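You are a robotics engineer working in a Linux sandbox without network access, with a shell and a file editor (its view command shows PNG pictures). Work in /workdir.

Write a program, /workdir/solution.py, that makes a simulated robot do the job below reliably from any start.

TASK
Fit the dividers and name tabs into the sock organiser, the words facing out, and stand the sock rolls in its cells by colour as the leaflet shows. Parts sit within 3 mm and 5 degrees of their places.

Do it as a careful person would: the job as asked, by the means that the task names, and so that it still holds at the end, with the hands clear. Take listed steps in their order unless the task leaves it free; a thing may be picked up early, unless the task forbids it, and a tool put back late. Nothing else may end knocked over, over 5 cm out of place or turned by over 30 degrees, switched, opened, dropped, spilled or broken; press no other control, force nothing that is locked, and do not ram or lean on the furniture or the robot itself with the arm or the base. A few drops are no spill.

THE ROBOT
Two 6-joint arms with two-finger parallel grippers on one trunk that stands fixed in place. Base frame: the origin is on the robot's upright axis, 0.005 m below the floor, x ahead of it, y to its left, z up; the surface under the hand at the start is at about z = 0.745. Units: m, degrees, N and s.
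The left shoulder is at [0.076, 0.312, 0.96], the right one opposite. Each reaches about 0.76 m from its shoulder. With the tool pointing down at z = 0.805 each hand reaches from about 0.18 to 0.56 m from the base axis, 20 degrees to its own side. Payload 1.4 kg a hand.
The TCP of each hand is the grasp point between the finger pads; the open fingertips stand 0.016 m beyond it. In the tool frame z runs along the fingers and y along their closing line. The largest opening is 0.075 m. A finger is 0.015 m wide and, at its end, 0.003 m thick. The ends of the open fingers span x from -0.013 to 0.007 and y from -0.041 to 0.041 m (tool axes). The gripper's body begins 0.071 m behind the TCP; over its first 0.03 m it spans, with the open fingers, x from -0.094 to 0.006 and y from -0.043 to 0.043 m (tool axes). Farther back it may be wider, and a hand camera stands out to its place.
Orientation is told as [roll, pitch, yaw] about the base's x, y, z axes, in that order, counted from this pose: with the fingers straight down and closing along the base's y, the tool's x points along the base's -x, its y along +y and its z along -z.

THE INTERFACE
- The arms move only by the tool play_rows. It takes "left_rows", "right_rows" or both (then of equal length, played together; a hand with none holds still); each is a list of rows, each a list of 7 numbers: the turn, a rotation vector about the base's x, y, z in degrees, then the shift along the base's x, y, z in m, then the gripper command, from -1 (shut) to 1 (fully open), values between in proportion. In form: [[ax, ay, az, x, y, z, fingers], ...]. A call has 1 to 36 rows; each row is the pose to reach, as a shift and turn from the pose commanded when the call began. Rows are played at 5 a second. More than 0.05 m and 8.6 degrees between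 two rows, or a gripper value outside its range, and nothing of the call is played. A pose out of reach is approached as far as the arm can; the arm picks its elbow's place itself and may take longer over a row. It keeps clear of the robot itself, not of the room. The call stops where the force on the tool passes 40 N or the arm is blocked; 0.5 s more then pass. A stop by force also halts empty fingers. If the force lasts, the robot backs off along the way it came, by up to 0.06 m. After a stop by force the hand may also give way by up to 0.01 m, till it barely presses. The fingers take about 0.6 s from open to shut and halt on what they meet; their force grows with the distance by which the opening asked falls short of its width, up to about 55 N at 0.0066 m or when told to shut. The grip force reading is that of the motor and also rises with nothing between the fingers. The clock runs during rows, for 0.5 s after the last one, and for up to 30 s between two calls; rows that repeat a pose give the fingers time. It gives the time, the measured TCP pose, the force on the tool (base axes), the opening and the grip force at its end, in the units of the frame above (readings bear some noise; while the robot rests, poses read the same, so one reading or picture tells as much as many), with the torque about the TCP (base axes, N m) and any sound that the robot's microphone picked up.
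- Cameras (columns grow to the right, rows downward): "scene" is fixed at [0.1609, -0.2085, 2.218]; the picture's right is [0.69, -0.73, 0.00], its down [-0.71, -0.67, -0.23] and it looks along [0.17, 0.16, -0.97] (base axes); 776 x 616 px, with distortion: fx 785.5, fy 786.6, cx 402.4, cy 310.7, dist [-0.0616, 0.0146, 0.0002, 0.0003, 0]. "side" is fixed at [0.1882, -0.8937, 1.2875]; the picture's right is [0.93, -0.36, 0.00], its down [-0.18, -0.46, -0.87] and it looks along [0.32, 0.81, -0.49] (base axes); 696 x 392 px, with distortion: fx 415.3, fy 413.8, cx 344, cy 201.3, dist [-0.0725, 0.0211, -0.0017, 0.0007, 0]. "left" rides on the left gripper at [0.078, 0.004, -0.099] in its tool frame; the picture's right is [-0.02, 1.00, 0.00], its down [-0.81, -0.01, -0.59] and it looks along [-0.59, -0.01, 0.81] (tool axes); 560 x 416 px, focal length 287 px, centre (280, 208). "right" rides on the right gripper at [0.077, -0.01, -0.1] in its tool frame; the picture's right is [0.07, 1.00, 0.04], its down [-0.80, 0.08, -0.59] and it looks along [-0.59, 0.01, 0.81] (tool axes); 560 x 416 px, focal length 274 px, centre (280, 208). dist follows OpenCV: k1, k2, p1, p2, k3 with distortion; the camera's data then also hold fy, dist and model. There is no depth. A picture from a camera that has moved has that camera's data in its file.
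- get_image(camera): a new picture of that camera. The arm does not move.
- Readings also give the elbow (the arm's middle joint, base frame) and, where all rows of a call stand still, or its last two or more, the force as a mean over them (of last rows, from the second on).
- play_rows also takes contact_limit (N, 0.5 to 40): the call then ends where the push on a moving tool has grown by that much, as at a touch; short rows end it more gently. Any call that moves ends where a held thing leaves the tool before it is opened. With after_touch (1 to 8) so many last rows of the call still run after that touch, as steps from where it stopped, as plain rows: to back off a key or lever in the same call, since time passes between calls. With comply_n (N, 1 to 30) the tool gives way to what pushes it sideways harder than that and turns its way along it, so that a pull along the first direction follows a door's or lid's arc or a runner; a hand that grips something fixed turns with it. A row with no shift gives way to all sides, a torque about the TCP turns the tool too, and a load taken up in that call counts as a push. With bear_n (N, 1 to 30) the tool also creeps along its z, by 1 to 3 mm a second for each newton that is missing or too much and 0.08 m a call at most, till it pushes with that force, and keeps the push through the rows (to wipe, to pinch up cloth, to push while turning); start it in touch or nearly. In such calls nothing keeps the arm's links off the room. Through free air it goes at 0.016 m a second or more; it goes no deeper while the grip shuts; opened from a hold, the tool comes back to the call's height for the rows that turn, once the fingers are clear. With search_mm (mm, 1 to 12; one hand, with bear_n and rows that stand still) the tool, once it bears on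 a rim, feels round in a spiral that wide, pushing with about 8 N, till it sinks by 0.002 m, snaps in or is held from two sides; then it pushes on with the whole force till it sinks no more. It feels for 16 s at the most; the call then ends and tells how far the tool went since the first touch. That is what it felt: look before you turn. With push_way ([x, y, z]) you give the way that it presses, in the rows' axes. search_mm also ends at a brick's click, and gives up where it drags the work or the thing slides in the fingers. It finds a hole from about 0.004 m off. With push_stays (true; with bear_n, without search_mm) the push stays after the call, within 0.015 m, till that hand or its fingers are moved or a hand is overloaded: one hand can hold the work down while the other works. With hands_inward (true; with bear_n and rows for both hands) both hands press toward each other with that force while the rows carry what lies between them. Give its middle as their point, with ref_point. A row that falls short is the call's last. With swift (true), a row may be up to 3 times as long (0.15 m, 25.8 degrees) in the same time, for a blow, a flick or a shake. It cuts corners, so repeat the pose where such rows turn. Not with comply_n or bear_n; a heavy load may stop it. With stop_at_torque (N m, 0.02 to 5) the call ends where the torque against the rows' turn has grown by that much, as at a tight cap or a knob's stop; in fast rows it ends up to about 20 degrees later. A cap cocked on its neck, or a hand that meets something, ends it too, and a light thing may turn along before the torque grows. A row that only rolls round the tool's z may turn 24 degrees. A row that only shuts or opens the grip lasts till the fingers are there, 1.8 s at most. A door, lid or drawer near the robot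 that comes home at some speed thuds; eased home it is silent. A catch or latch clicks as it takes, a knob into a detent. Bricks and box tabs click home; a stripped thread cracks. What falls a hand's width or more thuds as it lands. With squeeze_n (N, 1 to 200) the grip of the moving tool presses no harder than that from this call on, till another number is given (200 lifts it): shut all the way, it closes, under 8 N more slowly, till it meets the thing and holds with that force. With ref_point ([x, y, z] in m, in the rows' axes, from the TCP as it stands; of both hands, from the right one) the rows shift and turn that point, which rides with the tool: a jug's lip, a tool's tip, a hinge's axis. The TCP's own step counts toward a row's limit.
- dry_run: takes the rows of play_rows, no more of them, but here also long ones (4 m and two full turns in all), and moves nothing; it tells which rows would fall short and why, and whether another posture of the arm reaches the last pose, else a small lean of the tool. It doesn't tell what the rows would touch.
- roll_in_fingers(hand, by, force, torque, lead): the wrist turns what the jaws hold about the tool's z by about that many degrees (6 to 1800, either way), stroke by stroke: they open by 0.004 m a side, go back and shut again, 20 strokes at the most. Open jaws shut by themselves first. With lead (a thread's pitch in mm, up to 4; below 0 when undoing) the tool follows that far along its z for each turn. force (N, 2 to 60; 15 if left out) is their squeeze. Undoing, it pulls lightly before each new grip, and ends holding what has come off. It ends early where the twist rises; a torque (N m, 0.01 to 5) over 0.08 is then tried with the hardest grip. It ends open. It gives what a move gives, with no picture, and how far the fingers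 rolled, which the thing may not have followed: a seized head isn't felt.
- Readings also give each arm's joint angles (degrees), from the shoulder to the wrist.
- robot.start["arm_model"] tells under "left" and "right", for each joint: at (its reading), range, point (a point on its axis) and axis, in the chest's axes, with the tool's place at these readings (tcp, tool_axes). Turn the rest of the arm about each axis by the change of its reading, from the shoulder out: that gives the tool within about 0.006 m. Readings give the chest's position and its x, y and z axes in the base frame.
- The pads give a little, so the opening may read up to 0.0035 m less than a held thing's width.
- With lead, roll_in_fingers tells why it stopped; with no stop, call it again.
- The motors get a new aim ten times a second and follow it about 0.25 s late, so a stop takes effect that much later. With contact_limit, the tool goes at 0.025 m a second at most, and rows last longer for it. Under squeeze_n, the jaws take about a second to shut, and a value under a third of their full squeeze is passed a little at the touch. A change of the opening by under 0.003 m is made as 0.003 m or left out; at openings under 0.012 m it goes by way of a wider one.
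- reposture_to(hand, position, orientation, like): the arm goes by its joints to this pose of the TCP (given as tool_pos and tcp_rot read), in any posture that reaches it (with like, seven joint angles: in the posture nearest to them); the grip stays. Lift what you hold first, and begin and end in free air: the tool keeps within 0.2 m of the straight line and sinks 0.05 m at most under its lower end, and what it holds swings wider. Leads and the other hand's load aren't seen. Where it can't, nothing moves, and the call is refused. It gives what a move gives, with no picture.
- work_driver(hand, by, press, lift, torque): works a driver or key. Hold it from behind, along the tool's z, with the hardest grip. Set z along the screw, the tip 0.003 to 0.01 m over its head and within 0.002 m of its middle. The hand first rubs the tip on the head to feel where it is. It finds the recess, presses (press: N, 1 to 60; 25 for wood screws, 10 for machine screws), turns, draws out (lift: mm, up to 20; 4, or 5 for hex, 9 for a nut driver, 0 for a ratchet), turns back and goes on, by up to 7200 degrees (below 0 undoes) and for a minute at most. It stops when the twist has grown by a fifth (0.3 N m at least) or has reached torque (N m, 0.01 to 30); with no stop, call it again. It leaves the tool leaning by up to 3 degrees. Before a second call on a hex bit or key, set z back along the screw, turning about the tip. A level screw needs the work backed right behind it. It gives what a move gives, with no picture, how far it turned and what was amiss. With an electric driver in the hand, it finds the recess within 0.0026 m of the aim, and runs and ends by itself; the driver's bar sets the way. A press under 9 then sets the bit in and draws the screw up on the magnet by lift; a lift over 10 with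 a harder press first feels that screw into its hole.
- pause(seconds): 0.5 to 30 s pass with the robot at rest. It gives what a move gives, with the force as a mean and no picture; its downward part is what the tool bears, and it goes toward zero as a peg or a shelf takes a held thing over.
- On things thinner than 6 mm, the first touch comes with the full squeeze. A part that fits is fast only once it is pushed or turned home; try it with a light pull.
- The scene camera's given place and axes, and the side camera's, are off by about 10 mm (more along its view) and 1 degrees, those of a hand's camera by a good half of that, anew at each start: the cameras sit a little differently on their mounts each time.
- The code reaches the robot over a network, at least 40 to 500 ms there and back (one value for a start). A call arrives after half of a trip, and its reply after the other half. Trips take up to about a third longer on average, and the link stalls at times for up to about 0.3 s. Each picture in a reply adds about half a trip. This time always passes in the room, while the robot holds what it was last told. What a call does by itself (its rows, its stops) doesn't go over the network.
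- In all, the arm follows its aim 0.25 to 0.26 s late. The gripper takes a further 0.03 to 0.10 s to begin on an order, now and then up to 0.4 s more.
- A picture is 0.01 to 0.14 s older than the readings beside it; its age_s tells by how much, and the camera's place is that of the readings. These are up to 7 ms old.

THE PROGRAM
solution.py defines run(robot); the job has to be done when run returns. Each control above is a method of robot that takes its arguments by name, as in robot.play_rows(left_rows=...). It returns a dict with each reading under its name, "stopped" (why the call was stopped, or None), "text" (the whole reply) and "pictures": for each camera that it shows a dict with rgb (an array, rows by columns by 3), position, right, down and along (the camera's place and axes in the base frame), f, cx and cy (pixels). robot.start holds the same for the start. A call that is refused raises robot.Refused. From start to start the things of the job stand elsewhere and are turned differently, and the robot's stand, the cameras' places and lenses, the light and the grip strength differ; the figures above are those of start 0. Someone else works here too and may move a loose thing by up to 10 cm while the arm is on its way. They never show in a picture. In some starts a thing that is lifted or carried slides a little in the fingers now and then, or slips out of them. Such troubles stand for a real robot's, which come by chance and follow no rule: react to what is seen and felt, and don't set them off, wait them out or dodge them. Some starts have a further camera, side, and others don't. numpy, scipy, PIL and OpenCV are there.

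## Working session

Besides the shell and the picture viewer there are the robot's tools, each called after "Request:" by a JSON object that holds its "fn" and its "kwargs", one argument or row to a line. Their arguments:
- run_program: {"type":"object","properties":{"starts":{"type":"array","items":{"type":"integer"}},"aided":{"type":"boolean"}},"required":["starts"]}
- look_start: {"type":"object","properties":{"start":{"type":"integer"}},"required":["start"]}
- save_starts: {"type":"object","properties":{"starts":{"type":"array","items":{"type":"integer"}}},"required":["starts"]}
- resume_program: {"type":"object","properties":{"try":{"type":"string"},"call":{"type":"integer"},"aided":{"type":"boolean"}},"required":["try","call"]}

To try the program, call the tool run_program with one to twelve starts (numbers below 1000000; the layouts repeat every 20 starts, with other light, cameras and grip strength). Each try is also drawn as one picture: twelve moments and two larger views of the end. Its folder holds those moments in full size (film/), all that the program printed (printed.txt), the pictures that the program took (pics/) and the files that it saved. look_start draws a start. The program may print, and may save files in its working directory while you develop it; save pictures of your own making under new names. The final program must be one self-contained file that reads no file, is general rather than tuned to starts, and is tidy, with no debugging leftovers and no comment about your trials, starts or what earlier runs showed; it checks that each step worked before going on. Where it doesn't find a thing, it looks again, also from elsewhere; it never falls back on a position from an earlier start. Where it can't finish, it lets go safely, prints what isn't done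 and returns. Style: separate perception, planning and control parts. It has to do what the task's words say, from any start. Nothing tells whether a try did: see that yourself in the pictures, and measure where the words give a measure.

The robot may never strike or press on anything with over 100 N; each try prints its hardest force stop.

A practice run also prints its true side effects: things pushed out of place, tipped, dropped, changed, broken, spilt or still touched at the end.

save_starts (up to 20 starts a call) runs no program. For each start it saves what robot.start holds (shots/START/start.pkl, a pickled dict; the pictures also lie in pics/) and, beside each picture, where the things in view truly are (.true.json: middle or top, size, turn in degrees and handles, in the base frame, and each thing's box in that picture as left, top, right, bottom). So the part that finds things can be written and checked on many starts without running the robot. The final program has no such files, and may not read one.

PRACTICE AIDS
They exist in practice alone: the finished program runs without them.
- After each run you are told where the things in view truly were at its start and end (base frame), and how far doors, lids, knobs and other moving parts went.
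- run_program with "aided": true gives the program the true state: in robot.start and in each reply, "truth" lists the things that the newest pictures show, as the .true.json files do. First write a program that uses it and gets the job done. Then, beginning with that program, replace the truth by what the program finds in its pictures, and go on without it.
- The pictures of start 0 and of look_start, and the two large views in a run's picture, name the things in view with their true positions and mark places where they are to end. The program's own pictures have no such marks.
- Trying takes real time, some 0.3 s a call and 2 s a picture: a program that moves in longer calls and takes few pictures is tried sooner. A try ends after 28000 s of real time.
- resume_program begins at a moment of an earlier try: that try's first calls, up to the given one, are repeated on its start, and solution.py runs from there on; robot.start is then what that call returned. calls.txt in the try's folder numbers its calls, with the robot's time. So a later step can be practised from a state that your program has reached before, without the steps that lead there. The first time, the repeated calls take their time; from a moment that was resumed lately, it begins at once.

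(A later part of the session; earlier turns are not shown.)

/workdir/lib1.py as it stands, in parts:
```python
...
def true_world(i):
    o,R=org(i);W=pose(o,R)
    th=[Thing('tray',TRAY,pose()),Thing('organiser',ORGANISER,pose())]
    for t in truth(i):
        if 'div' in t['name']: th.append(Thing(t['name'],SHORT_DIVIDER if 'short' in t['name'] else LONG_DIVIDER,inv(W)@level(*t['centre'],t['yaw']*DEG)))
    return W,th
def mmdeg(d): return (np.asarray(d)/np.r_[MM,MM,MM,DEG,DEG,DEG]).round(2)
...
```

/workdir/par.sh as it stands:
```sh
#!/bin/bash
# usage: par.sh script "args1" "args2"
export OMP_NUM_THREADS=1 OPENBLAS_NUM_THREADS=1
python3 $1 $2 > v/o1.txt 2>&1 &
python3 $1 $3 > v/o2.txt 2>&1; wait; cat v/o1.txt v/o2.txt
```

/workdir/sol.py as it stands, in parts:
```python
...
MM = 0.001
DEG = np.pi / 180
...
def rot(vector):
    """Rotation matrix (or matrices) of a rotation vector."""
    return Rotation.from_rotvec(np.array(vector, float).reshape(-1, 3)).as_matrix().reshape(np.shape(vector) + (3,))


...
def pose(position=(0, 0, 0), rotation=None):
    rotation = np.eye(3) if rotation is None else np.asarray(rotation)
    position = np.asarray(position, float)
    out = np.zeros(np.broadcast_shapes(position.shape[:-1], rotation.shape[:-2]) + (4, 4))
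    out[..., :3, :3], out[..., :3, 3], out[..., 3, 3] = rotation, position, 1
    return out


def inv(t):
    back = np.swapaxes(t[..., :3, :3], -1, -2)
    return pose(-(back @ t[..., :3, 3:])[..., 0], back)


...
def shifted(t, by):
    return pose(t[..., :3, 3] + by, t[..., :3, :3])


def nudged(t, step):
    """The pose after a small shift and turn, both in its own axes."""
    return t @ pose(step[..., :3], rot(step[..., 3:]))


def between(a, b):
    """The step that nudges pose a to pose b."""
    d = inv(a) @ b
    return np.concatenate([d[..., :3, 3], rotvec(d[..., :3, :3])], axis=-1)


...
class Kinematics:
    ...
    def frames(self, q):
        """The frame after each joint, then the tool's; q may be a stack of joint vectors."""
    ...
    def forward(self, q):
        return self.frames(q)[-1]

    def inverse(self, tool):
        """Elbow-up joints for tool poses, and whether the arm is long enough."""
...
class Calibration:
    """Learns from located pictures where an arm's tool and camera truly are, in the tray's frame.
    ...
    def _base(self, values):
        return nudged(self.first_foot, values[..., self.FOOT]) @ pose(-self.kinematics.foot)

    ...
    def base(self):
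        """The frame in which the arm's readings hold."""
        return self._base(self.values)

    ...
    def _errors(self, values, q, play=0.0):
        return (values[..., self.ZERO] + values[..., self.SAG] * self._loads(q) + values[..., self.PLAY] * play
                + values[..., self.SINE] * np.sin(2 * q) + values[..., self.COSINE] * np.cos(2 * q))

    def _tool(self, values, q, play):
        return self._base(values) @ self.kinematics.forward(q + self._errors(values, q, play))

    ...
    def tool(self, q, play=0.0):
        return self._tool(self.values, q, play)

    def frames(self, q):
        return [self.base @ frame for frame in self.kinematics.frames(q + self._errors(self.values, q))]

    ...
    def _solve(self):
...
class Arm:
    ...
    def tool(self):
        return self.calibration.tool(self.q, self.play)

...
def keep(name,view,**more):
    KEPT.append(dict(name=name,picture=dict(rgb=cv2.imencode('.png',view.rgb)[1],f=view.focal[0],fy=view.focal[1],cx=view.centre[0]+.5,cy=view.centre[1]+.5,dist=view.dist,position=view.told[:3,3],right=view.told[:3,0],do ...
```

View /workdir/v/a.png

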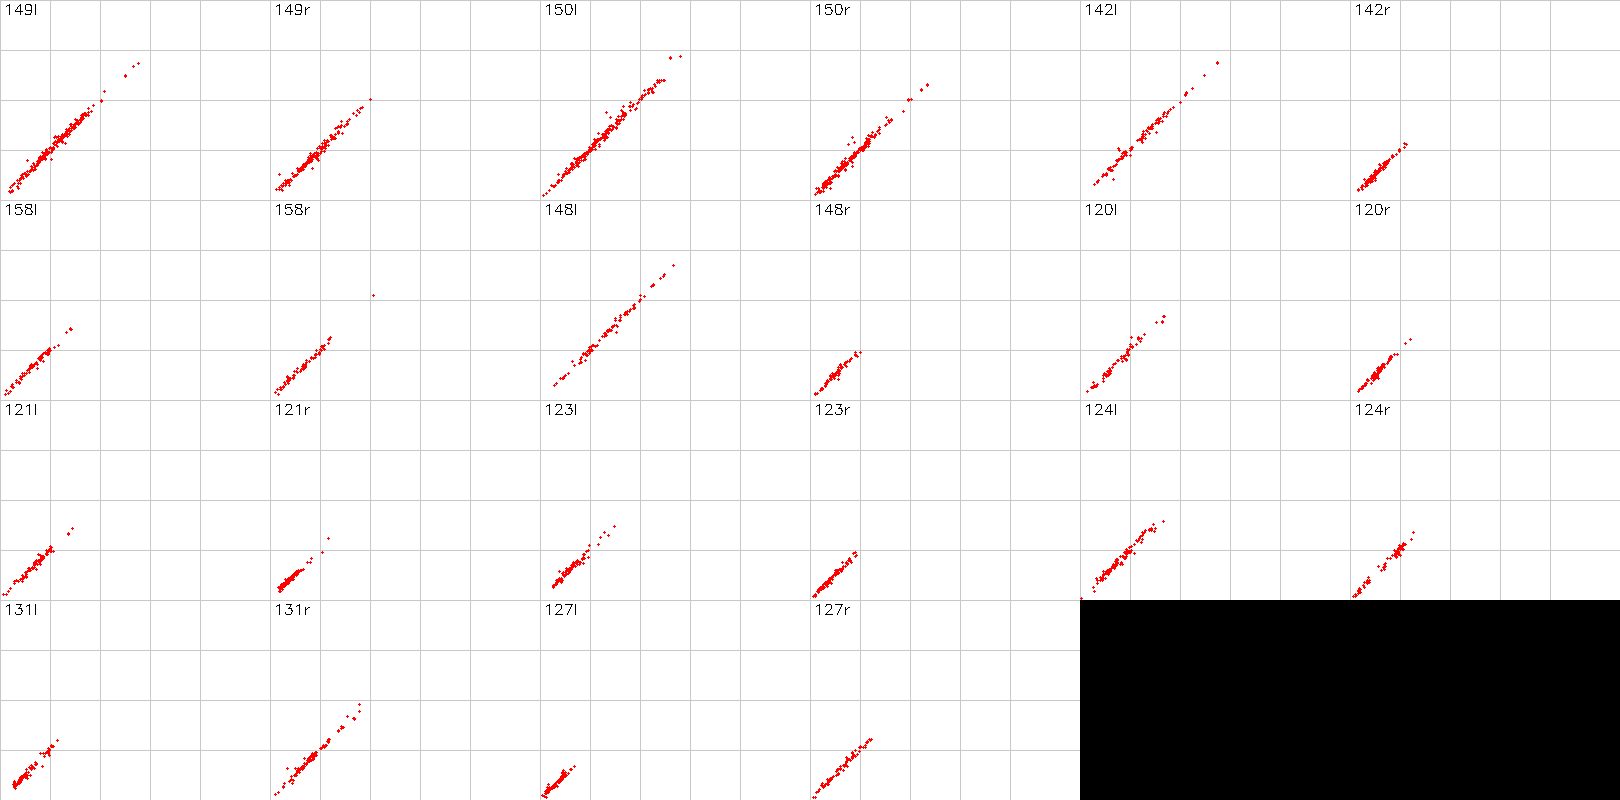

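```bash
cd /workdir && cat > t74.py <<'E'
from lib1 import *
import pickle
np.set_printoptions(linewidth=200,suppress=True)
D=pickle.load(open('v/cal.pkl','rb'));ims=[]
for (r,s),d in D.items():
    if r[9:]+s[0] not in('149l','149r','150l','150r','142l','148l','131r'): continue
    W,_=true_world(int(r[9:]));K=d['K']
    c=Calibration(K,pose(),d['seat']);c.first_foot=d['foot']
    c.pictures=[(q,p,x,np.linalg.inv(v+c.SCATTER)) for q,p,x,v in zip(d['q'],d['play'],d['seen'],d['cov']) if q[2]>-25*DEG];c._solve();c._solve()
    true=W@d['seen']@inv(c.seat);qp=K.inverse(true)[0];qm=d['q']+c._errors(c.values,d['q'],d['play']);want=W@c.tool(d['q'],d['play']);qw,ok=K.inverse(want)
    print(r[9:],s[0],'foot',mmdeg(between(inv(W)@pose(K.foot),c.base@pose(K.foot))))
    last=9
    for k in np.argsort(d['q'][:,2])[:60]:
        if d['q'][k,2]>-30*DEG or abs(d['q'][k]-last).max()<3*DEG: continue
        last=d['q'][k];R=rot(-qm[k,0]*Z)
        print('  ',d['idx'][k],(d['q'][k,:5]/DEG).round(),'phys-model',((qp[k]-qm[k])/DEG).round(1),'want',((qw[k]-qm[k])[2]/DEG).round(1),'shift',(R@(want[k]-K.forward(qm[k]))[:3,3]/MM).round(1),'miss',(R@(true[k]-want[k])[:3,3]/MM).round(1))
E
python3 t74.py | awk '/foot/{n=0} n++<11'
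```

```text
149 l foot [14.18  2.37 -2.35  0.11 -0.94  0.31]
   155 [-50.  59. -58. -41. -27.] phys-model [  1.4   5.  -10.4   5.4   0.1  -1.5] want -15.2 shift [ 7.4 15.4  2.9] miss [-0.7 -0.   0.1]
   309 [-38.  61. -56. -27.  -2.] phys-model [  1.2   5.2 -10.8   5.    0.4  -1. ] want -20.4 shift [10.2 13.9  3.9] miss [-1.8 -0.8 -1.2]
   187 [-27.  61. -56.  -8.   1.] phys-model [ 0.8  4.6 -9.7  4.7  0.4 -0.7] want -20.9 shift [11.9 11.6  5.1] miss [-4.7 -3.2 -1.4]
   307 [-38.  61. -55. -28.  -2.] phys-model [  1.2   5.3 -11.    5.2   0.3  -1.1] want -16.2 shift [10.2 14.   3.9] miss [-1.8 -1.2 -0.9]
   180 [-26.  61. -55.  -9.   1.] phys-model [ 0.9  4.4 -9.4  4.5  0.4 -0.7] want -21.4 shift [12.  11.6  5.1] miss [-4.7 -2.7 -1.2]
   183 [-27.  60. -52. -11.   1.] phys-model [ 0.8  4.4 -9.3  4.3  0.4 -0.8] want -15.1 shift [12.  11.6  5. ] miss [-3.1 -3.3 -1. ]
   430 [-28.  62. -51.  -7.  -2.] phys-model [  0.9   4.9 -10.4   4.8   0.6  -0.7] want -14.3 shift [12.5 12.   3.5] miss [-2.2 -3.  -0.5]
   305 [-38.  58. -51. -31.  -2.] phys-model [ 1.2  4.4 -9.1  4.1  0.3 -1.1] want -10.5 shift [10.1 13.9  3.9] miss [-0.6 -0.3 -0.4]
   174 [-27.  58. -51. -11.   1.] phys-model [ 0.9  4.5 -9.5  4.5  0.4 -0.8] want -13.4 shift [11.9 11.6  5. ] miss [-2.7 -2.3 -0.6]
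   7 [-58.  64. -50.  -8.  42.] phys-model [ 1.6  1.4 -3.2  0.1  1.  -1.8] want -3.8 shift [ 5.4 16.3  2.3] miss [-0.1 -0.7  0.1]
149 r foot [-10.02   3.81   0.24   0.14  -0.54   1.08]
   66 [ 27.  71. -60. -25.  40.] phys-model [ 1.5 -4.3  7.8 -4.1 -0.3 -0.7] want 9.6 shift [-7.8 18.5  5.5] miss [ 1.2 -3.9 -1.9]
   98 [  6.  75. -58. -14. -27.] phys-model [ 1.5 -4.9  8.5 -3.6  0.2 -1.1] want 10.2 shift [-6.3 15.   5.1] miss [ 0.4 -1.1  0.4]
   68 [ 27.  69. -57. -27.  40.] phys-model [ 1.8 -4.4  7.7 -4.2 -0.4 -0.8] want 8.6 shift [-7.8 18.4  5.5] miss [ 0.5 -1.8 -0.6]
   396 [ 19.  69. -54. -51.   6.] phys-model [ 1.8 -4.8  7.9 -3.8 -0.6 -0.6] want 8.1 shift [-8.8 19.4  6.7] miss [ 0.6 -0.7  2.2]
   100 [ -1.  68. -53. -15.   3.] phys-model [ 1.1 -4.7  8.1 -3.8  0.2 -0.3] want 9.3 shift [-8.3 14.   5.1] miss [ 0.6 -3.3 -0.8]
   141 [-13.  68. -52. -13.   2.] phys-model [ 0.8 -4.6  8.3 -4.   0.1 -0.1] want 9.4 shift [-9.9 10.8  4.3] miss [ 1.2 -4.1 -1.2]
   395 [ 23.  66. -50. -54.  12.] phys-model [ 1.9 -4.1  6.6 -3.1 -0.5 -0.3] want 6.8 shift [-7.1 20.   6.7] miss [0.1 0.4 1. ]
   397 [  7.  71. -49. -58.  33.] phys-model [ 1.8 -4.7  8.2 -4.7 -0.3 -0.8] want 8.3 shift [-11.3  17.2   6.6] miss [0.8 1.6 0.3]
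   353 [ 24.  62. -48. -19.  35.] phys-model [ 1.9 -4.2  7.1 -3.8 -0.2 -1. ] want 6.7 shift [-9.8 17.6  5.2] miss [-0.7 -0.1 -0.6]
   101 [  1.  67. -48. -20.  -6.] phys-model [ 1.4 -5.1  8.3 -3.8  0.2 -0.4] want 8.0 shift [-7.7 14.2  5.1] miss [-0.3 -1.2  1.9]
150 l foot [20.02 -1.36 -2.38 -0.08 -1.01 -0.62]
   108 [-43.  58. -59. -35. -35.] phys-model [  0.2   6.4 -13.    6.9  -0.1  -0.9] want -17.4 shift [14.5  5.6  5.6] miss [-9.4 -3.4 -3.8]
   139 [-33.  68. -49. -44. -52.] phys-model [ 0.2  4.5 -9.7  5.7 -0.  -1.1] want -27.7 shift [16.4  3.7  5.4] miss [-9.7 -2.4 -2.5]
   231 [-33.  55. -48. -13.  -5.] phys-model [ 0.4  4.4 -8.9  4.1  0.3 -0.8] want -21.7 shift [18.3  4.5  5.7] miss [-8.4 -0.5 -2.9]
   415 [-41.  58. -46. -17.  46.] phys-model [ 0.7  4.7 -9.8  3.3  0.5 -1.9] want -13.2 shift [17.5  7.1  5.7] miss [-4.1  0.3 -1.8]
   325 [-43.  59. -46. -16.  26.] phys-model [ 0.5  3.8 -7.8  2.9  0.7 -1.2] want -13.8 shift [17.1  7.7  5.7] miss [-5.6 -1.4 -1.8]
   228 [-32.  53. -45. -15.  -7.] phys-model [ 0.3  4.5 -9.2  4.2  0.2 -0.7] want -16.1 shift [18.3  4.4  5.6] miss [-6.7 -1.2 -2.1]
   39 [ 31.  53. -44. -26. -16.] phys-model [ -1.7   6.3 -12.6   5.3  -0.2   1.1] want -13.8 shift [ 16.6 -17.7   5.4] miss [-1.2  0.8 -1.4]
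   405 [-40.  56. -42. -20.  44.] phys-model [ 0.6  4.4 -9.1  2.9  0.6 -1.8] want -11.3 shift [17.6  6.9  5.6] miss [-3.   0.4 -1.1]
   322 [-43.  56. -40. -20.  26.] phys-model [ 0.5  3.9 -8.2  2.9  0.8 -1.3] want -10.6 shift [17.1  7.8  5.6] miss [-2.4 -1.3 -0.2]
   361 [-39.  53. -40. -23.  39.] phys-model [ 0.6  4.1 -8.5  2.7  0.4 -1.6] want -10.6 shift [17.7  6.5  5.6] miss [-2.9 -0.1 -0.8]
150 r foot [ 8.71  2.35 -1.35 -0.05 -1.39  0.29]
   464 [ 23.  71. -63. -17.  42.] phys-model [-0.2  1.  -4.   1.9 -0.6  0.1] want -13.2 shift [8.8 1.3 9.2] miss [-4.9 -4.7 -1.9]
   461 [ 23.  69. -60. -18.  41.] phys-model [-0.1  2.3 -6.5  3.3 -0.6  0.2] want -16.4 shift [8.8 1.3 9.2] miss [-4.2 -2.8 -1.7]
   23 [ 29.  61. -58. -10.  44.] phys-model [  0.2   4.8 -11.3   5.6  -0.7   0.1] want -18.6 shift [8.4 0.2 7.4] miss [-2.1 -0.3 -0.9]
   418 [ 63.  67. -55. -62.  32.] phys-model [-0.2  4.2 -9.5  5.5 -0.6  1.5] want -8.6 shift [ 5.3 -3.1  2.8] miss [0.3 0.  0.5]
   681 [ 23.  67. -54. -25.  40.] phys-model [ 0.3  1.6 -5.9  3.  -0.6  0.1] want -11.8 shift [8.9 1.3 9.6] miss [-3.2  0.3  2.3]
   31 [ 61.  61. -52.  -7. -42.] phys-model [-0.2  2.3 -5.3  2.1 -1.4  0.5] want -5.8 shift [ 7.1 -4.9  5.6] miss [-0.5 -0.7 -0.3]
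   620 [ 49.  49. -47.  -9.  17.] phys-model [ 0.3  2.3 -5.4  2.4 -1.2 -0. ] want -5.4 shift [ 7.2 -2.2  6.2] miss [-0.5  1.  -0.5]
   709 [ 58.  56. -43. -22. -35.] phys-model [-0.2  1.5 -4.   1.3 -1.1  0.9] want -4.1 shift [ 7.5 -4.5  6.1] miss [-0.1 -0.3  0.4]
   631 [ 51.  55. -43. -51.   4.] phys-model [ 0.   1.9 -4.8  2.  -0.8  0.9] want -4.9 shift [ 7.6 -2.8  7.1] miss [ 0.5  0.1 -0.2]
   200 [ 18.  36. -42. -10.  39.] phys-model [ 0.6  1.5 -4.6  1.8 -0.5 -0.1] want -4.6 shift [6.1 2.8 8.6] miss [-0.8  0.6  0.1]
142 l foot [15.99 -1.8  -2.73  0.02 -1.09  0.34]
   38 [ 27.  70. -50. -29. -40.] phys-model [ -0.8   6.6 -14.2   5.8  -0.5   1.4] want -14.7 shift [15.5 -6.3  7.8] miss [-0.6 -2.6 -1.5]
   158 [-15.  57. -47. -13.  -0.] phys-model [  0.4   8.1 -17.4   8.1   0.1  -0.4] want -16.8 shift [16.9  5.7  6.1] miss [ 0.3 -1.9  1.3]
   245 [-42.  55. -46. -12.  -1.] phys-model [ 1.3  4.5 -9.5  4.3  0.6 -0.9] want -11.6 shift [13.3 12.8  4.6] miss [-2.1 -0.1 -0.2]
   128 [-46.  45. -46. -32. -27.] phys-model [ 1.2  4.4 -8.8  4.1  0.2 -1.3] want -9.7 shift [11.7 12.7  4.1] miss [-0.8 -0.1  0. ]
   152 [-15.  54. -44. -14.  -0.] phys-model [ 0.3  3.7 -8.1  3.5  0.3 -0. ] want -13.3 shift [16.7  5.6  6. ] miss [-5.1 -2.4 -1.5]
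   243 [-42.  54. -44. -14.  -1.] phys-model [ 1.   4.5 -9.3  4.1  0.6 -0.9] want -10.3 shift [13.3 12.8  4.6] miss [-0.9 -2.4 -0.2]
   161 [-25.  54. -42. -15.  -0.] phys-model [ 0.6  4.1 -8.8  3.9  0.4 -0.4] want -11.9 shift [15.7  8.4  6.1] miss [-3.4 -2.2 -1.1]
   272 [-43.  53. -42. -15.  -1.] phys-model [ 1.3  4.2 -8.7  3.8  0.7 -1. ] want -9.6 shift [13.2 12.9  4.5] miss [-1.   0.1 -0.4]
   240 [-14.  51. -37. -17.  -1.] phys-model [ 0.4  4.2 -9.1  4.   0.3 -0.2] want -10.2 shift [16.5  5.3  6.3] miss [-1.6 -0.9 -0. ]
   103 [-50.  44. -37. -43. -27.] phys-model [ 1.3  3.4 -6.8  3.4  0.2 -1.5] want -7.0 shift [11.4 13.8  3.5] miss [-0.4  0.   0.5]
148 l foot [18.06  1.62 -3.17  0.02 -0.52 -0.19]
   1 [-30.  46. -43. -10.  -2.] phys-model [ 0.8  4.9 -8.8  3.5  0.2 -1.1] want -10.7 shift [14.5  8.8  0. ] miss [-1.8 -1.1 -0.3]
   227 [ 26.  59. -42. -26. -28.] phys-model [ -0.8   6.6 -12.8   5.6  -0.2   0.6] want -14.2 shift [16.9 -8.3  1.7] miss [-1.8  0.4 -0.4]
   104 [-50.  46. -41. -43. -26.] phys-model [ 1.3  3.7 -6.5  3.1 -0.5 -1.7] want -7.0 shift [ 9.9 12.5 -0.1] miss [-0.3  0.1 -0.4]
   37 [ 28.  55. -40. -11. -23.] phys-model [ -0.9   5.9 -11.3   4.6  -0.4   0.7] want -12.3 shift [17.  -8.7  0.5] miss [-0.9  0.2 -0.8]
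   38 [-27.  58. -38. -13.  26.] phys-model [ 0.7  4.8 -9.3  3.6  0.5 -1.1] want -10.4 shift [16.1  8.4  0.5] miss [-1.  -1.5  0.1]
   232 [-52.  54. -35. -25.  29.] phys-model [ 1.5  2.7 -4.7  0.8  0.5 -1.9] want -4.9 shift [10.3 13.8  0.3] miss [-0.5  0.4 -0.4]
   204 [-37.  49. -35. -17.  -1.] phys-model [ 1.2  4.1 -7.5  2.9  0.4 -1.4] want -7.9 shift [13.9 10.7  0.4] miss [-0.4  0.1 -0.3]
   230 [-52.  54. -35. -25.  29.] phys-model [ 1.4  2.6 -4.6  0.8  0.5 -1.9] want -4.8 shift [10.3 13.8  0.3] miss [-0.5 -0.2 -0.5]
   202 [-37.  49. -35. -18.  -1.] phys-model [ 1.2  4.1 -7.5  3.1  0.3 -1.4] want -7.7 shift [13.9 10.7  0.4] miss [-1.   0.6 -0.5]
   144 [-47.  45. -31. -54. -32.] phys-model [ 1.3  3.4 -6.   3.1 -0.6 -1.7] want -6.2 shift [10.8 12.   0. ] miss [-0.3 -0.2 -0.3]
131 r foot [-9.68  1.69 -0.35 -0.13 -1.02  0.56]
   44 [-12.  67. -56.  -8.  22.] phys-model [ 0.6 -4.1  6.8 -3.3 -0.   0.2] want 10.4 shift [-9.3  4.3  8.2] miss [ 3.3  0.7 -3.5]
   90 [ 26.  66. -50. -32.  38.] phys-model [ 1.3 -4.7  7.5 -4.  -0.8 -0.6] want 7.4 shift [-7.3 10.4  7.3] miss [-0.4  0.8 -0.1]
   203 [ 12.  57. -50. -28.  47.] phys-model [ 1.1 -4.8  7.2 -3.5 -0.5 -0.3] want 8.0 shift [-11.2   9.    7.7] miss [ 0.3  0.6 -0.1]
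   15 [ 29.  58. -50. -11.   6.] phys-model [ 1.5 -4.4  6.7 -3.1 -0.7 -0.8] want 6.6 shift [-7.8 11.   6.6] miss [-0.7  0.2  0.1]
   205 [ 12.  57. -50. -28.  47.] phys-model [ 1.1 -4.8  7.1 -3.5 -0.5 -0.3] want 8.0 shift [-11.2   9.    7.7] miss [ 0.5  0.6 -0.2]
   304 [ 19.  62. -49. -51.  24.] phys-model [ 1.1 -4.5  6.9 -3.3 -0.7 -0.2] want 7.4 shift [-8.4 10.5  9.2] miss [ 0.6 -0.1 -0.4]
   88 [ 26.  65. -49. -32.  37.] phys-model [ 1.5 -4.3  6.8 -3.6 -0.7 -0.5] want 7.3 shift [-7.3 10.4  7.3] miss [ 0.1  2.  -0.4]
   306 [ 20.  63. -49. -51.  23.] phys-model [ 1.2 -4.5  6.8 -3.4 -0.8 -0.2] want 7.4 shift [-8.2 10.5  9.2] miss [ 0.8  0.8 -0.1]
   117 [ -8.  64. -47. -38.   4.] phys-model [ 0.6 -4.9  7.7 -3.8 -0.2 -0.1] want 8.0 shift [-8.2  5.9  9.8] miss [ 0.4 -0.1 -1.6]
   263 [ 28.  48. -47. -15.  42.] phys-model [ 1.6 -4.3  6.2 -3.3 -0.8 -1. ] want 6.4 shift [-9.4 12.   6.6] miss [-0.1  0.2 -0.1]
```

```bash
cd /workdir && cat > t75.py <<'E'
from lib1 import *
import pickle,sys
from scipy.optimize import least_squares
np.set_printoptions(linewidth=200,suppress=True)
D=pickle.load(open('v/cal.pkl','rb'))
def jac(K,q):
    F=K.frames(q);p=F[6][:,:3,3];A=[F[j][:,:3,:3]@K.AXES[j] for j in range(6)]
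    return np.stack([np.c_[np.cross(A[j],p-F[j][:,:3,3]),A[j]] for j in range(6)],axis=-1)
def step(K,q,s,lam,wr=1):
    J=jac(K,q)*np.r_[1,1,1,wr,wr,wr][:,None];return (np.swapaxes(J,1,2)@np.linalg.solve(J@np.swapaxes(J,1,2)+lam**2*np.eye(6),np.broadcast_to(np.r_[s,0,0,0],(len(q),6))[...,None]))[...,0]
def cap(dq,c): return dq*np.minimum(1,c/np.linalg.norm(dq,axis=1,keepdims=True))
def model(kind,K,qm,s,c):
    T=K.forward(qm)
    if kind=='none': return T
    if kind=='A': dq=cap(K.inverse(shifted(T,s))[0]-qm,c)
    else:
        dq=0
        for _ in range(4): dq=cap(step(K,qm+{'B':1,'H':.5,'R':0,'C':.5}[kind]*dq,s,c/10 if kind=='C' else 0),9 if kind=='C' else c)
    return shifted(K.forward(qm+dq),-s)
for (r,s),d in D.items():
    if r[9:]+s[0] not in sys.argv[1:]: continue
    W,_=true_world(int(r[9:]));K=d['K'];keep=[0]
    for k in range(len(d['q'])):
        if abs(d['q'][keep]-d['q'][k]).max(1).min()>(1.5 if d['q'][k,2]<-35*DEG else 8)*DEG: keep.append(k)
    q,play,seen,cov=(d[k][keep] for k in('q','play','seen','cov'))
    c=Calibration(K,pose(),d['seat']);c.first_foot=d['foot']
    c.pictures=[(a,p,x,np.linalg.inv(v+c.SCATTER)) for a,p,x,v in zip(q,play,seen,cov) if a[2]>-25*DEG];c._solve();c._solve()
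    s0=(W@c.base@pose(K.foot))[:3,3]-K.foot;far=q[:,2]<-38*DEG;Lw=np.swapaxes(np.linalg.cholesky(np.linalg.inv(cov+c.SCATTER)),1,2)
    print(r[9:],s[0],len(q),far.sum(),(s0/MM).round(1))
    for kind in('none','A','B','H','R','C'):
        def res(x,raw=False):
            v=c.USUAL+x[:42]*c.DOUBT;cam=c._base(v)@model(kind,K,q+c._errors(v,q,play),s0+x[42:45]*4*MM,.2*np.exp(.3*x[45]))@nudged(c.first_seat,v[c.SEAT])
            m=between(cam,seen)
            if raw: return m
            z=(Lw@m[...,None])[...,0];z/=(1+(z**2).sum(1,keepdims=True)/25)**.35
            return np.r_[z.ravel(),x]
        o=least_squares(res,np.r_[(c.values-c.USUAL)/c.DOUBT,0,0,0,0],max_nfev=15);m=np.linalg.norm(res(o.x,True)[:,:3],axis=1)/MM
        print('   ',kind,round(o.cost),'s',((s0+o.x[42:45]*4*MM)/MM).round(1),'cap',round(.2*np.exp(.3*o.x[45]),3),'near',np.percentile(m[~far],[50,90]).round(2),'far',np.percentile(m[far],[50,90,100]).round(2))
E
./par.sh t75.py "149l 149r 142l" "150l 150r 148l"
```

```text
149 l 186 19 [14.1  2.3 -2.8]
    none 344 s [14.1  2.3 -2.8] cap 0.2 near [0.66 1.19] far [0.91 3.45 4.48]
    A 302 s [11.3  5.1  0.7] cap 0.158 near [0.66 1.21] far [0.77 1.32 2.47]
    B 319 s [7.3 2.  1.7] cap 0.097 near [0.66 1.24] far [0.99 1.51 2.48]
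    H 298 s [13.7  6.2  0.6] cap 0.198 near [0.66 1.21] far [0.72 1.26 1.96]
    R 300 s [11.2  4.4  1.5] cap 0.146 near [0.65 1.24] far [0.64 1.08 1.19]
    C 328 s [20.8  8.7 -2.1] cap 0.109 near [0.66 1.26] far [0.89 2.43 2.7 ]
149 r 141 18 [-10.1   3.8   0.3]
    none 323 s [-10.1   3.8   0.3] cap 0.2 near [0.55 0.98] far [1.25 3.61 4.31]
    A 311 s [-9.3  4.3  0.2] cap 0.145 near [0.57 0.98] far [1.35 2.74 3.07]
    B 323 s [-6.6  2.2  3.2] cap 0.2 near [0.55 1.02] far [1.31 3.51 4.27]
    H 309 s [-9.8  4.7  0.4] cap 0.152 near [0.57 0.98] far [1.35 2.71 2.98]
    R 307 s [-8.7  4.6  0.4] cap 0.147 near [0.56 1.01] far [1.33 2.37 2.78]
    C 323 s [-7.6  1.4  1.3] cap 0.157 near [0.55 1.02] far [1.33 3.51 4.2 ]
142 l 66 7 [16.  -1.9 -2.8]
    none 138 s [16.  -1.9 -2.8] cap 0.2 near [0.55 1.  ] far [2.26 4.31 5.56]
    A 136 s [10.9  0.1  1.1] cap 0.137 near [0.52 0.87] far [1.75 4.61 5.3 ]
    B 140 s [ 7.8 -1.1  0.6] cap 0.1 near [0.53 0.94] far [2.14 3.8  3.91]
    H 134 s [11.9 -0.4  1. ] cap 0.153 near [0.52 0.87] far [1.64 4.71 5.1 ]
    R 131 s [11.  -2.7  1.5] cap 0.156 near [0.51 0.87] far [2.05 3.73 4.31]
    C 127 s [15.2 -3.7 -2.7] cap 0.213 near [0.57 0.88] far [2.6  3.66 4.17]
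150 l 157 16 [19.8 -1.3 -2.2]
    none 555 s [19.8 -1.3 -2.2] cap 0.2 near [0.7  1.29] far [2.13 7.86 9.17]
    A 429 s [15.8 -4.3  1.5] cap 0.197 near [0.71 1.3 ] far [1.58 2.6  3.54]
    B 444 s [13.4 -3.8  1. ] cap 0.159 near [0.71 1.36] far [1.39 2.94 3.09]
    H 420 s [17.2 -4.5  1.8] cap 0.218 near [0.71 1.28] far [1.12 2.62 3.68]
    R 438 s [14.9 -3.5  1.6] cap 0.17 near [0.73 1.29] far [1.07 2.43 2.62]
    C 461 s [24.2 -9.4  2.1] cap 0.164 near [0.74 1.23] far [1.06 2.47 7.74]
150 r 167 18 [ 8.6  2.3 -1.2]
    none 385 s [ 8.6  2.3 -1.2] cap 0.2 near [0.63 1.18] far [0.8  4.15 6.55]
    A 369 s [6.6 3.8 1.9] cap 0.217 near [0.63 1.18] far [0.8  2.96 4.64]
    B 378 s [4.4 3.5 0.9] cap 0.141 near [0.64 1.19] far [0.89 3.06 4.16]
    H 367 s [6.8 5.2 1.8] cap 0.266 near [0.63 1.17] far [0.81 2.65 3.75]
    R 365 s [6.6 4.1 1.2] cap 0.174 near [0.63 1.13] far [0.9  2.82 4.41]
    C 368 s [ 9.4 -1.7 -0.9] cap 0.194 near [0.62 1.13] far [0.83 3.07 5.43]
148 l 57 4 [18.   1.6 -3.2]
    none 92 s [18.   1.6 -3.2] cap 0.2 near [0.61 1.32] far [0.97 1.5  1.61]
    A 83 s [15.  -0.9 -2.2] cap 0.187 near [0.62 1.08] far [0.63 0.8  0.86]
    B 90 s [ 9.7 -0.1 -0.8] cap 0.114 near [0.66 1.26] far [0.61 0.77 0.84]
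    H 83 s [15.8 -0.9 -2.3] cap 0.198 near [0.62 1.09] far [0.55 0.78 0.83]
    R 83 s [13.4 -1.1 -1.3] cap 0.153 near [0.62 1.08] far [0.53 0.67 0.67]
    C 86 s [19.3  1.1 -1.3] cap 0.173 near [0.59 1.28] far [0.68 0.89 0.94]
```

```bash
cd /workdir && cat src/i_plan.py; cat t50.py
```

```text
# =============================================================================
# Planning: grips, and moves that bring a part to its place
# =============================================================================

def pinches(shape, closing, angles, spots, ahead=6, fee=0):
    """Tool poses, widths and weaknesses of grips that close along one axis of a part, with some spots ahead of the TCP."""
    forward = -Z if closing[2] == 0 else Y
    turns = np.c_[np.cross(closing, forward), closing, forward] @ rot(np.multiply.outer(angles, Y) * DEG)
    grips = (pose(spots[:, None] * MM, turns) @ pose(-ahead * MM * Z)).reshape(-1, 4, 4)
    width, skin, holds = np.ptp(shape.corners @ closing), shape.skin(0.002), []
    for side in (-1, 1):
        flat = carried(inv(grips), skin[skin @ closing * side > width / 2 - 0.3 * MM])[..., ::2] / MM
        touched = np.all((flat > (-8, -12)) & (flat < (5.5, 14.5)), axis=-1, keepdims=True)
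        count = touched.sum(axis=1, keepdims=True) + 1e-9
        scatter = ((flat - (flat * touched).sum(axis=1, keepdims=True) / count) ** 2 * touched / count).sum(axis=(1, 2))
        holds.append(np.sqrt(scatter) + 1e-3)
    hold = np.min(holds, axis=0)
    weakness = fee + (4 / hold) ** 2 + (np.linalg.norm(grips[:, :3, 3], axis=1) / 0.06) ** 2
    return grips[hold > 2.4], np.full(len(grips), width)[hold > 2.4], weakness[hold > 2.4]


class Handling:
    """How one kind of part may be held and set down.

    twins: the turns that leave it looking the same; rests: the rotations in which it lies still on a flat top;
    lift: how far it has to rise to be free; releases: the heights and leans from which it may be let go, with their costs;
    makeshifts: further ones, for where those won't do; probes: how far (mm) along and across it to aim aside if it is held up.
    A grip across the part's narrowest way lines it up best, so the others cost more for its last move.
    """

    def __init__(self, families, twins, rests, lift, releases, makeshifts, squeeze, probes=()):
        self.grips, self.widths, self.weakness = map(np.concatenate, zip(*families))
        self.twins, self.rests, self.lift, self.squeeze = pose(rotation=twins), rests, lift, squeeze
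        self.releases, self.makeshifts = releases, makeshifts
        self.probes = [level(along * MM, across * MM, 0, 0) for along, across in ((0, 0), *probes)]
        self.last_fees = 12.0 * (self.widths > self.widths.min() + MM)


@functools.cache
def handling(shape):
    def falls(*heights):
        return [(height * MM, 0.0, height / 2.5 if shape is ROLL else (height / 8) ** 2) for height in heights]

    def leans(*options):
        return [(height * MM, side * lean * DEG, fee) for height, lean, fee in options for side in (-1, 1)]

    upright = np.eye(3)[None]
    if shape is ROLL:
        angles = np.r_[-90:-69:10, -65:-29:5, -20:41:10]
        return Handling([pinches(ROLL, Y, angles, lattice([0], [0], [25, 22, 18, 8]))], spun(rot([0 * X, np.pi * X]), 10),
                        np.concatenate([upright, spun(rot(X * np.pi / 2), 45, 180)]), 0.072, falls(0, 3), falls(6, 9, 13, 18), 20)
    if shape is TAB:
        angles = np.r_[-180:-60:15, -60:-30:5, -30:30:15, 30:60:5, 60:180:15]
        by_ends = [pinches(TAB, s * X, angles, lattice([0], [-4, -2, -0.7, 0.7, 2, 4], [2, 5, 7, 9]), 16) for s in (-1, 1)]
        by_ridge = [pinches(TAB, s * X, np.arange(-45, 46, 5), lattice([0], [-2, 2], [10.5, 11.5, 12.5, 13.5]), 16, 2) for s in (-1, 1)]
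        by_faces = [pinches(TAB, s * Y, np.arange(0, 360, 10), lattice([-9, 0, 9], [0], [6])) for s in (-1, 1)]
        return Handling(by_ends + by_ridge + by_faces, upright, spun(rot([X * np.pi / 2, -X * np.pi / 2]), 45), 0.045,
                        falls(0, 3, 6, 9), falls(11, 13) + leans((0, 4, 1), (4, 7, 2.5), (7, 10, 4)), 25,
                        [(0, 1.3), (0, -1.3), (0, 2.6), (0, -2.6)])
    return Handling([pinches(shape, Y, np.arange(-60, 41, 10), lattice(np.arange(-80, 81, 10), [0], [8, 14]))], spun(upright, 180),
                    upright[:0], 0.052, falls(0) + leans((28, 4, 5), (28, 7, 6.5)), falls(5, 10, 15), 200,
                    [(1.4, 0), (-1.4, 0), (0, 1.2), (0, -1.2), (2.8, 0), (-2.8, 0)])


@dataclass
class Stance:
    """Where a tool takes or leaves a part, how wide its fingers are there, and the free pose above."""
    cost: float
    tool: np.ndarray
    opening: float
    hover: np.ndarray


@dataclass
class Move:
    arm: object
    grip: np.ndarray
    width: float
    take: Stance
    leave: Stance
    place: np.ndarray


def stances(space, ways, grips, widths, place, releases=((0.0, 0.0, 0.0),), twins=None):
    """The best stance for each grip of a part at a place, as one stance of arrays; impossible ones cost infinitely."""
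    heights, leans, fees = np.transpose(releases)[:, :, None, None, None]
    tools = shifted(place @ pose(rotation=rot(X * leans)), heights * Z) @ (ways.twins if twins is None else twins)[:, None] @ grips
    closing = tools[..., :3, 1]
    hovers = shifted(tools, unit(Z - closing[..., 2:] * closing) * (ways.lift - heights))
    costs = fees[..., 0] + 0.5 * (1 + tools[..., 2, 2]) + 3 * closing[..., 2] ** 2
    costs[(tools[..., 2, 2] > -0.3) | (abs(closing[..., 2]) > 0.72)] = np.inf
    openings = np.broadcast_to(widths, costs.shape).copy()

    def joint_room(some):
        q, room = space.calibration.joints(np.array([tools[some], hovers[some]]))
        return np.where((np.abs(q[0] - q[1]).max(axis=1) < 40 * DEG) & space.is_easy(q[0]), room.min(axis=0), -1)

    def open_fingers(some):
        choices = np.minimum(openings[some] + 2 * MM * np.array([[10], [7], [4.5], [3]]), WIDEST)
        lane = np.array([tools[some], 0.7 * tools[some] + 0.3 * hovers[some]])
        slack = np.array([np.minimum(space.finger_clearance(lane, wide).min(axis=0), (wide - openings[some]) / 2) for wide in choices])
        openings[some] = choices[slack.argmax(axis=0), np.arange(slack.shape[1])]
        return slack.max(axis=0)

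    demands = [(joint_room, Space.LEAST_ROOM, 4 * DEG),
               (lambda some: space.body_clearance(tools[some]), MM, 2 * MM),
               (lambda some: space.body_clearance(shifted(hovers[some], 6 * MM * Z)), 3 * MM, 2 * MM),
               (lambda some: space.finger_clearance(tools[some], openings[some]), MM, 1.5 * MM),
               (open_fingers, MM, 3 * MM)]
    for measure, least, ample in demands:
        left = np.argwhere(np.isfinite(costs))
        for first in range(0, len(left), 300):
            batch = tuple(left[first:first + 300].T)
            leeway = measure(batch)
            costs[batch] += np.where(leeway > least, (ample / np.maximum(leeway, least)) ** 2, np.inf)
    best = costs.reshape(-1, len(grips)).argmin(axis=0), np.arange(len(grips))
    return Stance(*(values.reshape((-1, len(grips)) + values.shape[3:])[best] for values in (costs, tools, openings, hovers)))


def one_of(many, index):
    return Stance(many.cost[index], many.tool[index], many.opening[index], many.hover[index])


def spare_places(shape, ground, count=6):
    """Free poses in which a part can wait: on the tray's posts or in its racks, and on some well spread, roomy spots."""
    places, skin = holders(shape), shape.skin(0.006)
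    bare = Ground([Thing("tray", TRAY, pose())])
    places = [place for place in places if np.all(ground.height(apply(place, skin * 1.2)) == bare.height(apply(place, skin * 1.2)))]
    spots = lattice(np.arange(-0.13, 0.131, 0.005), np.arange(-0.39, 0.391, 0.005), [0.0])
    room, apart = ground.clearance(spots, -MM) - np.linalg.norm(shape.corners[:, :2], axis=1).max(), np.full(len(spots), 0.2)
    for _ in range(count):
        best = np.argmax(np.minimum(room, 0.028) * apart * (1 - abs(spots[:, 1]) - spots[:, 0]))
        apart = np.minimum(apart, np.linalg.norm(spots - spots[best], axis=1))
        for turn in handling(shape).rests:
            place = pose(spots[best] - (shape.corners @ turn[2]).min() * Z, turn)
            if ground.clearance(apply(place, skin), -MM).min() > 6 * MM:
                places.append(place)
    return places


def alike(a, b):
    """How much (0 to 1) two poses of a tool resemble each other."""
    distance, angle = gap(a, b)
    return 1 / (1 + (distance / 0.015) ** 2 + (angle / 0.3) ** 2)


class Planner:
    """Finds the next move that brings a part toward its place, by way of spare places if one grip won't do."""

    PER_MOVE = 3.0

    def __init__(self, part, spaces):
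        self.part, self.spaces, self.ways = part, spaces, handling(part.shape)
        self.ground, self.shunned = next(iter(spaces.values())).ground, []
        self.weakness = np.array([self.ways.weakness + self._fouls(space) for space in spaces.values()])
        self.takes = self._stances(part.pose)
        self.effort = (self._costs(self.takes) + self.weakness).min()

    def _fouls(self, space):
        points = carried(self.ways.grips, body_points(space.calibration.seat))
        gaps = self.part.shape.distance(points.reshape(-1, 3), 0.02).reshape(points.shape[:2])
        return np.where(gaps.min(axis=1) > 0.01, 0, np.inf)

    def _stances(self, place, *releases):
        of_arms = [stances(space, self.ways, self.ways.grips, self.ways.widths, place, *releases) for space in self.spaces.values()]
        for many, tool in itertools.product(of_arms, self.shunned):
            many.cost += 1.5 * alike(tool, many.tool)
        return of_arms

    @staticmethod
    def _costs(of_arms):
        return np.array([many.cost for many in of_arms])

    def shun(self, moves):
        """Makes the grips and places dearer that are like those of some moves which failed."""
        for move in moves:
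            self.shunned.append(move.leave.tool)
            self.weakness[list(self.spaces).index(move.arm)] += alike(move.grip, self.ways.grips)

    def _best_move(self, places, leaves, onward):
        totals = (self._costs(self.takes) + self.weakness + np.array([self._costs(many) for many in leaves])
                  + np.reshape(onward, (-1, 1, 1)))
        place, arm, grip = np.unravel_index(totals.argmin(), totals.shape)
        return totals.min(), Move(list(self.spaces)[arm], self.ways.grips[grip], self.ways.widths[grip],
                                  one_of(self.takes[arm], grip), one_of(leaves[place][arm], grip), places[place])

    def move_aside(self):
        places = spare_places(self.part.shape, self.ground)
        places = [place for place in places if gap(place, self.part.pose)[0] > 0.04]
        if not places:
            return None
        cost, move = self._best_move(places, [self._stances(place) for place in places], np.zeros(len(places)))
        return move if np.isfinite(cost) else None

    def _last_stances(self, goal):
        for releases in (self.ways.releases, self.ways.releases + self.ways.makeshifts):
            of_arms = self._stances(goal, releases)
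            for many in of_arms:
                many.cost += self.ways.last_fees
            if (self._costs(of_arms) + self.weakness).min() < 2 * self.PER_MOVE:
                break
        return of_arms

    def move_to(self, goal):
        places, leaves = [goal], [self._last_stances(goal)]
        cost, move = self._best_move(places, leaves, [0])
        floor = self.effort + (self._costs(leaves[0]) + self.weakness).min()
        if cost > floor + self.PER_MOVE:
            for place in spare_places(self.part.shape, self.ground):
                places.append(place)
                leaves.append(self._stances(place, self.ways.releases[:None if place[2, 2] > 0.9 else 1]))
            costs = np.array([self._costs(many) for many in leaves])
            onward = np.r_[0, np.full(len(places) - 1, np.inf)]
            for _ in range(2):
                in_hand = (costs + onward[:, None, None]).min(axis=0) + self.weakness + self.PER_MOVE
                onward = np.minimum(onward, (costs + in_hand).min(axis=(1, 2)))
            cost, move = self._best_move(places, leaves, onward)
        log("plan", self.part, round(cost, 2), "floor", round(floor, 2), move.arm, (self.part.pose[:3, 3] / MM).round(), (move.place[:3, 3] / MM).round(), "costs", np.array([move.take.cost, move.leave.cost]), "open", np.array([move.take.opening, move.leave.opening]) / MM, "tilt", np.arccos(-np.array([move.take.tool[2, 2], move.leave.tool[2, 2]]).clip(-1, 1)) // DEG, "drop", round((move.leave.tool @ inv(move.grip) - move.place)[2, 3] / MM))
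        return move if np.isfinite(cost) else None


from lib1 import *
job=state('018_start103',79)
for s in job.in_order(job.slots[5:8]):
    for _ in range(4):
        t0=time.time();part,m=next(((p,m) for p,m in job.moves(s,[]) if m),(None,None));print(round(time.time()-t0),m and m.width,m and apply(m.take.tool,finger_points()[0])[:,2].min())
        if not m: break
        part.pose=m.place
        if job.shortfall(s)<.1: break
```

```bash
cd /workdir && awk '/look 200 /,/look 262 /' runs/020_start149/printed.txt | grep -v "look \|stage\|settle\|   lead" | cut -c1-130 | head -70
```

```text
      track 0 1.2 0.55 [ 0.49 75.44  0.32 22.12] [ 9.36  0.93 -0.11 -0.02  0.1   0.09]
      track 1 0.9 0.58 [ 0.44 72.    0.5  35.65] [ 3.56  0.21  1.14 -0.95 10.76  6.59]
   placed True [ 9.36  0.93 -0.11 -0.02  0.1   0.09]
== blue sock roll in row 1 of the left column t 1088.5 3.14 cpu 229
plan blue sock roll 2.37 floor 3.83 left hand [110.  68.  39.] [100.  67.  39.] costs [0.58 0.32] open [70. 70.] tilt [0. 0.] drop
      track 0 0.4 0.46 [ 0.42 66.76] [ 2.54 -0.13 -0.15 -0.01  0.04 -0.07]
      track 1 -0.1 0.59 [ 0.46 75.84] [ 2.83  6.21  0.08 -0.81  0.    4.05]
!! gone short divider [ 0.  0. 30.]
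!! gone long divider [ 0. 34. 30.]
!! gone red sock roll [111. 169.  31.]
Setback: something near the blue sock roll is no longer where it was.
   pinned 3 0.57 37 [112.3 170.7  32.2] [ 1. -0.  0.]
   pinned 3 0.56 131 [-0.3 33.8 29.9] [0. 0. 0.]
   pinned 3 0.25 98 [ -51.7 -118.6   69.3] [29.  1. -0.]
   pinned 3 0.25 98 [-32.6   9.4  52.4] [76.  3. -3.]
   pinned 3 -0.97 98 [41.1 31.3 28.3] [179.  -3.   0.]
   pinned 3 0.17 98 [-34.8  33.1  72.4] [178. -14.  -1.]
   pinned 4 0.13 98 [ -39.8 -130.5   73.4] [-165.   17.   -2.]
   pinned 3 0.2 98 [  84.8 -130.2   36.7] [116.  -4.  -7.]
   pinned 4 0.09 98 [   0.5 -205.7   20.1] [ 7. -1.  0.]
   pinned 3 0.06 98 [  52.3 -258.9   20.7] [9. 0. 0.]
   pinned 2 0.08 98 [ -68.5 -282.    10.3] [-73.   4.   2.]
   pinned 2 0.6 131 [ -37.  -378.4   53.2] [-45.   5.  -2.]
   again 0.57 131 [ -36.7 -378.1   53.5] [-45.   4.  -2.]
   again 0.57 131 [-0.2 33.8 29.9] [0. 0. 0.]
   tints teal:-157/0.49 teal:-162/0.41 yellow:40/0.54 blue:-130/0.54 blue:-131/0.51 white:10/0.18 pink:-31/0.35 red:-10/0.56 white
   tints orange:24/0.91 green:134/0.46 yellow:45/0.63
   pinned 4 0.59 131 [ 0.6 33.9 30. ] [ 0. -0.  0.]
   again 0.59 131 [ 0.6 33.9 30. ] [ 0. -0.  0.]
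   tints teal:-157/0.49 teal:-162/0.41 yellow:40/0.54 blue:-130/0.54 blue:-131/0.51 white:10/0.18 pink:-31/0.35 red:-10/0.56 white
   tints orange:24/0.91 green:134/0.46 yellow:45/0.63
!! gone pink sock roll [ 42. 161.  30.]
   pinned 3 0.42 131 [-195.5  382.9   20.1] [127. 127.  -1.]
   pinned 4 0.61 131 [ 0.2 33.9 29.9] [ 0.  0. -0.]
   again 0.61 131 [ 0.2 33.9 29.9] [ 0.  0. -0.]
   tints teal:-157/0.49 teal:-162/0.41 yellow:40/0.54 blue:-130/0.54 blue:-131/0.51 white:10/0.18 red:-10/0.56 white:-102/0.13 red
   tints orange:24/0.91 green:134/0.46 yellow:45/0.63
== blue sock roll in row 1 of the left column t 1368.6 3.98 cpu 352
plan blue sock roll 3.0 floor 3.88 right hand [112.  68.  39.] [100.  67.  39.] costs [0.44 0.46] open [70. 70.] tilt [64. 65.] dr
      track 0 2.6 0.59 [ 0.58 84.28] [-2.62  0.85 -0.68 -0.02 -0.22 -0.03]
      track 1 2.8 0.74 [ 0.7  96.54] [-8.65 -0.09 -0.88 -1.71  3.78  2.5 ]
Setback: the blue sock roll has shifted.
== blue sock roll in row 1 of the left column t 1398.5 1.17 cpu 354
plan blue sock roll 2.87 floor 4.29 left hand [104.  68.  38.] [100.  67.  39.] costs [0.65 0.48] open [59. 64.] tilt [38. 40.] dr
      track 0 1.4 0.55 [ 0.46 72.54] [ 1.75  0.22  0.14  0.2   0.14 -0.25]
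      track 1 1.3 0.62 [ 0.54 84.69] [-0.45  2.87  0.69  4.23 -1.38 -6.86]
   shut 0.0502 16.3 [ 0.3 -0.2]
      track 0 5.4 0.7 [  0.62 115.01   0.55  40.93] [-0.71  0.35 -0.06 -0.96 -0.52  0.73]
      track 1 3.4 0.71 [  0.63 118.84   0.54  38.91] [-0.5   0.2  -0.4  -1.41 -0.94  1.05]
   load True [-0.05 -1.5  -0.15  1.13  0.44 -0.67] 0.0502
   leave [ 0.41  3.04 64.   -0.  ]
      track 0 5.4 0.71 [  0.63 117.74   0.52  39.26] [-0.4  -1.12 -0.75 -0.31 -0.41  0.33]
      track 1 3.6 0.72 [  0.64 120.53   0.55  40.63] [-0.19 -1.15 -1.17 -0.37 -0.92  0.47]
   load True [ 0.2   0.97  0.18  0.3   0.35 -0.34] 0.0502
   leave [ 0.6   1.12 64.    0.  ]
      track 0 2.0 0.58 [ 0.47 79.35  0.39 39.09] [-0.38  1.95 -0.02 -0.   -0.12  0.18]
      track 1 1.3 0.62 [ 0.54 87.43  0.43 44.27] [-0.19  3.   -1.39  3.02 -0.07  0.66]
   placed True [-0.38  1.95 -0.02 -0.   -0.12  0.18]
== blue sock roll in row 2 of the left column t 1450.5 22.22 cpu 358
plan blue sock roll 1.72 floor 2.04 left hand [-31. 178.  31.] [34. 67. 39.] costs [0.11 0.15] open [70. 70.] tilt [0. 0.] drop 0
      track 0 1.7 0.63 [ 0.48 84.72] [-0.41 -0.5  -0.3  -0.18  0.1  -0.05]
      track 1 1.1 0.64 [ 0.52 91.23] [-0.57 -0.45 -0.47 -0.34  0.7  -2.68]
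   shut 0.0499 18.0 [0.6 1.5]
      track 0 4.6 0.63 [  0.58 113.28   0.52  31.13] [-0.46 -0.11 -0.34 -0.31 -0.33  0.02]
      track 1 2.7 0.64 [  0.58 113.35   0.52  31.21] [-0.44 -0.13 -0.38 -0.36 -0.37  0.03]
   load True [-0.17 -0.52  0.7   0.42  0.3   0.11] 0.0499
   leave [ 0.15  1.41 70.   -0.  ]
      track 0 4.2 0.64 [  0.59 117.12   0.44  24.67] [-0.45 -0.68  0.09  0.06 -0.19  0.01]
      track 1 2.3 0.64 [  0.59 115.44   0.46  25.53] [-0.65 -0.67  0.43  0.02 -0.19  0.01]
   load True [-0.08  0.87  0.12 -0.14  0.1   0.02] 0.0499
```

```bash
cd /workdir && cat > t76.py <<'E'
from lib1 import *
import pickle
np.set_printoptions(linewidth=200,suppress=True)
D=pickle.load(open('v/cal.pkl','rb'));C=[]
for (r,s),d in D.items():
    W,_=true_world(int(r[9:]));K=d['K']
    c=Calibration(K,pose(),d['seat']);c.first_foot=d['foot']
    c.pictures=[(q,p,x,np.linalg.inv(v+c.SCATTER)) for q,p,x,v in zip(d['q'],d['play'],d['seen'],d['cov']) if q[2]>-30*DEG][:40];c._solve();c._solve()
    C.append((c,(W@c.base@pose(K.foot))[:3,3]-K.foot,np.sign(K.foot[1])))
for sw in(0,-10,-20):
  for q0 in([sw,30,10,-40,0,0],[sw,10,0,-10,0,0]):
    P=[]
    for c,s,sg in C:
        q=np.radians(q0)*(sg,1,1,1,1,1);v=c.values.copy();v[:3]=0;v[5]=0;K=c.kinematics
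        P.append(np.r_[s,(K.forward(q)-inv(c._base(0*v))@c._tool(v,q,0))[:3,3]]/MM)
    P=np.array(P);print(q0,(P[:,:3]-P[:,3:]).mean(0).round(1),(P[:,:3]-P[:,3:]).std(0).round(1))
print(P.round().astype(int).tolist())
E
python3 t76.py
```

```text
[0, 30, 10, -40, 0, 0] [-0.3 -0.9  1.1] [1.4 3.1 0.5]
[0, 10, 0, -10, 0, 0] [-0.6 -0.9  1. ] [1.6 3.2 0.5]
[-10, 30, 10, -40, 0, 0] [-0.  -0.1  1. ] [1.7 3.7 0.5]
[-10, 10, 0, -10, 0, 0] [-0.3 -0.1  0.9] [1.9 3.7 0.5]
[-20, 30, 10, -40, 0, 0] [0.5 0.6 0.7] [2.2 4.8 0.6]
[-20, 10, 0, -10, 0, 0] [0.1 0.6 0.7] [2.4 4.4 0.6]
[[14, 3, -2, 15, 0, -3], [-10, 4, 0, -14, 7, -1], [20, -1, -2, 17, -12, -4], [8, 3, -1, 8, 7, -2], [16, -2, -3, 16, -6, -4], [-7, 1, 0, -7, -1, 0], [8, 0, -1, 7, -5, -3], [9, 3, -1, 8, 3, -2], [18, 1, -4, 17, -6, -5], [4, 6, -1, 4, 8, -2], [8, -1, 0, 9, -3, -1], [-7, -4, 1, -5, -7, 0], [9, -1, 0, 5, -5, 0], [2, 5, -1, 4, 4, -2], [5, -2, -3, 9, 1, -3], [4, -3, -1, 2, -2, 0], [11, 1, -3, 12, -2, -4], [7, 0, -2, 6, 2, -3], [-9, -1, -1, -3, 9, -2], [-10, 2, 0, -12, 2, 0], [-4, -2, 1, -4, -1, 1], [10, 0, -1, 9, 4, -3]]
```

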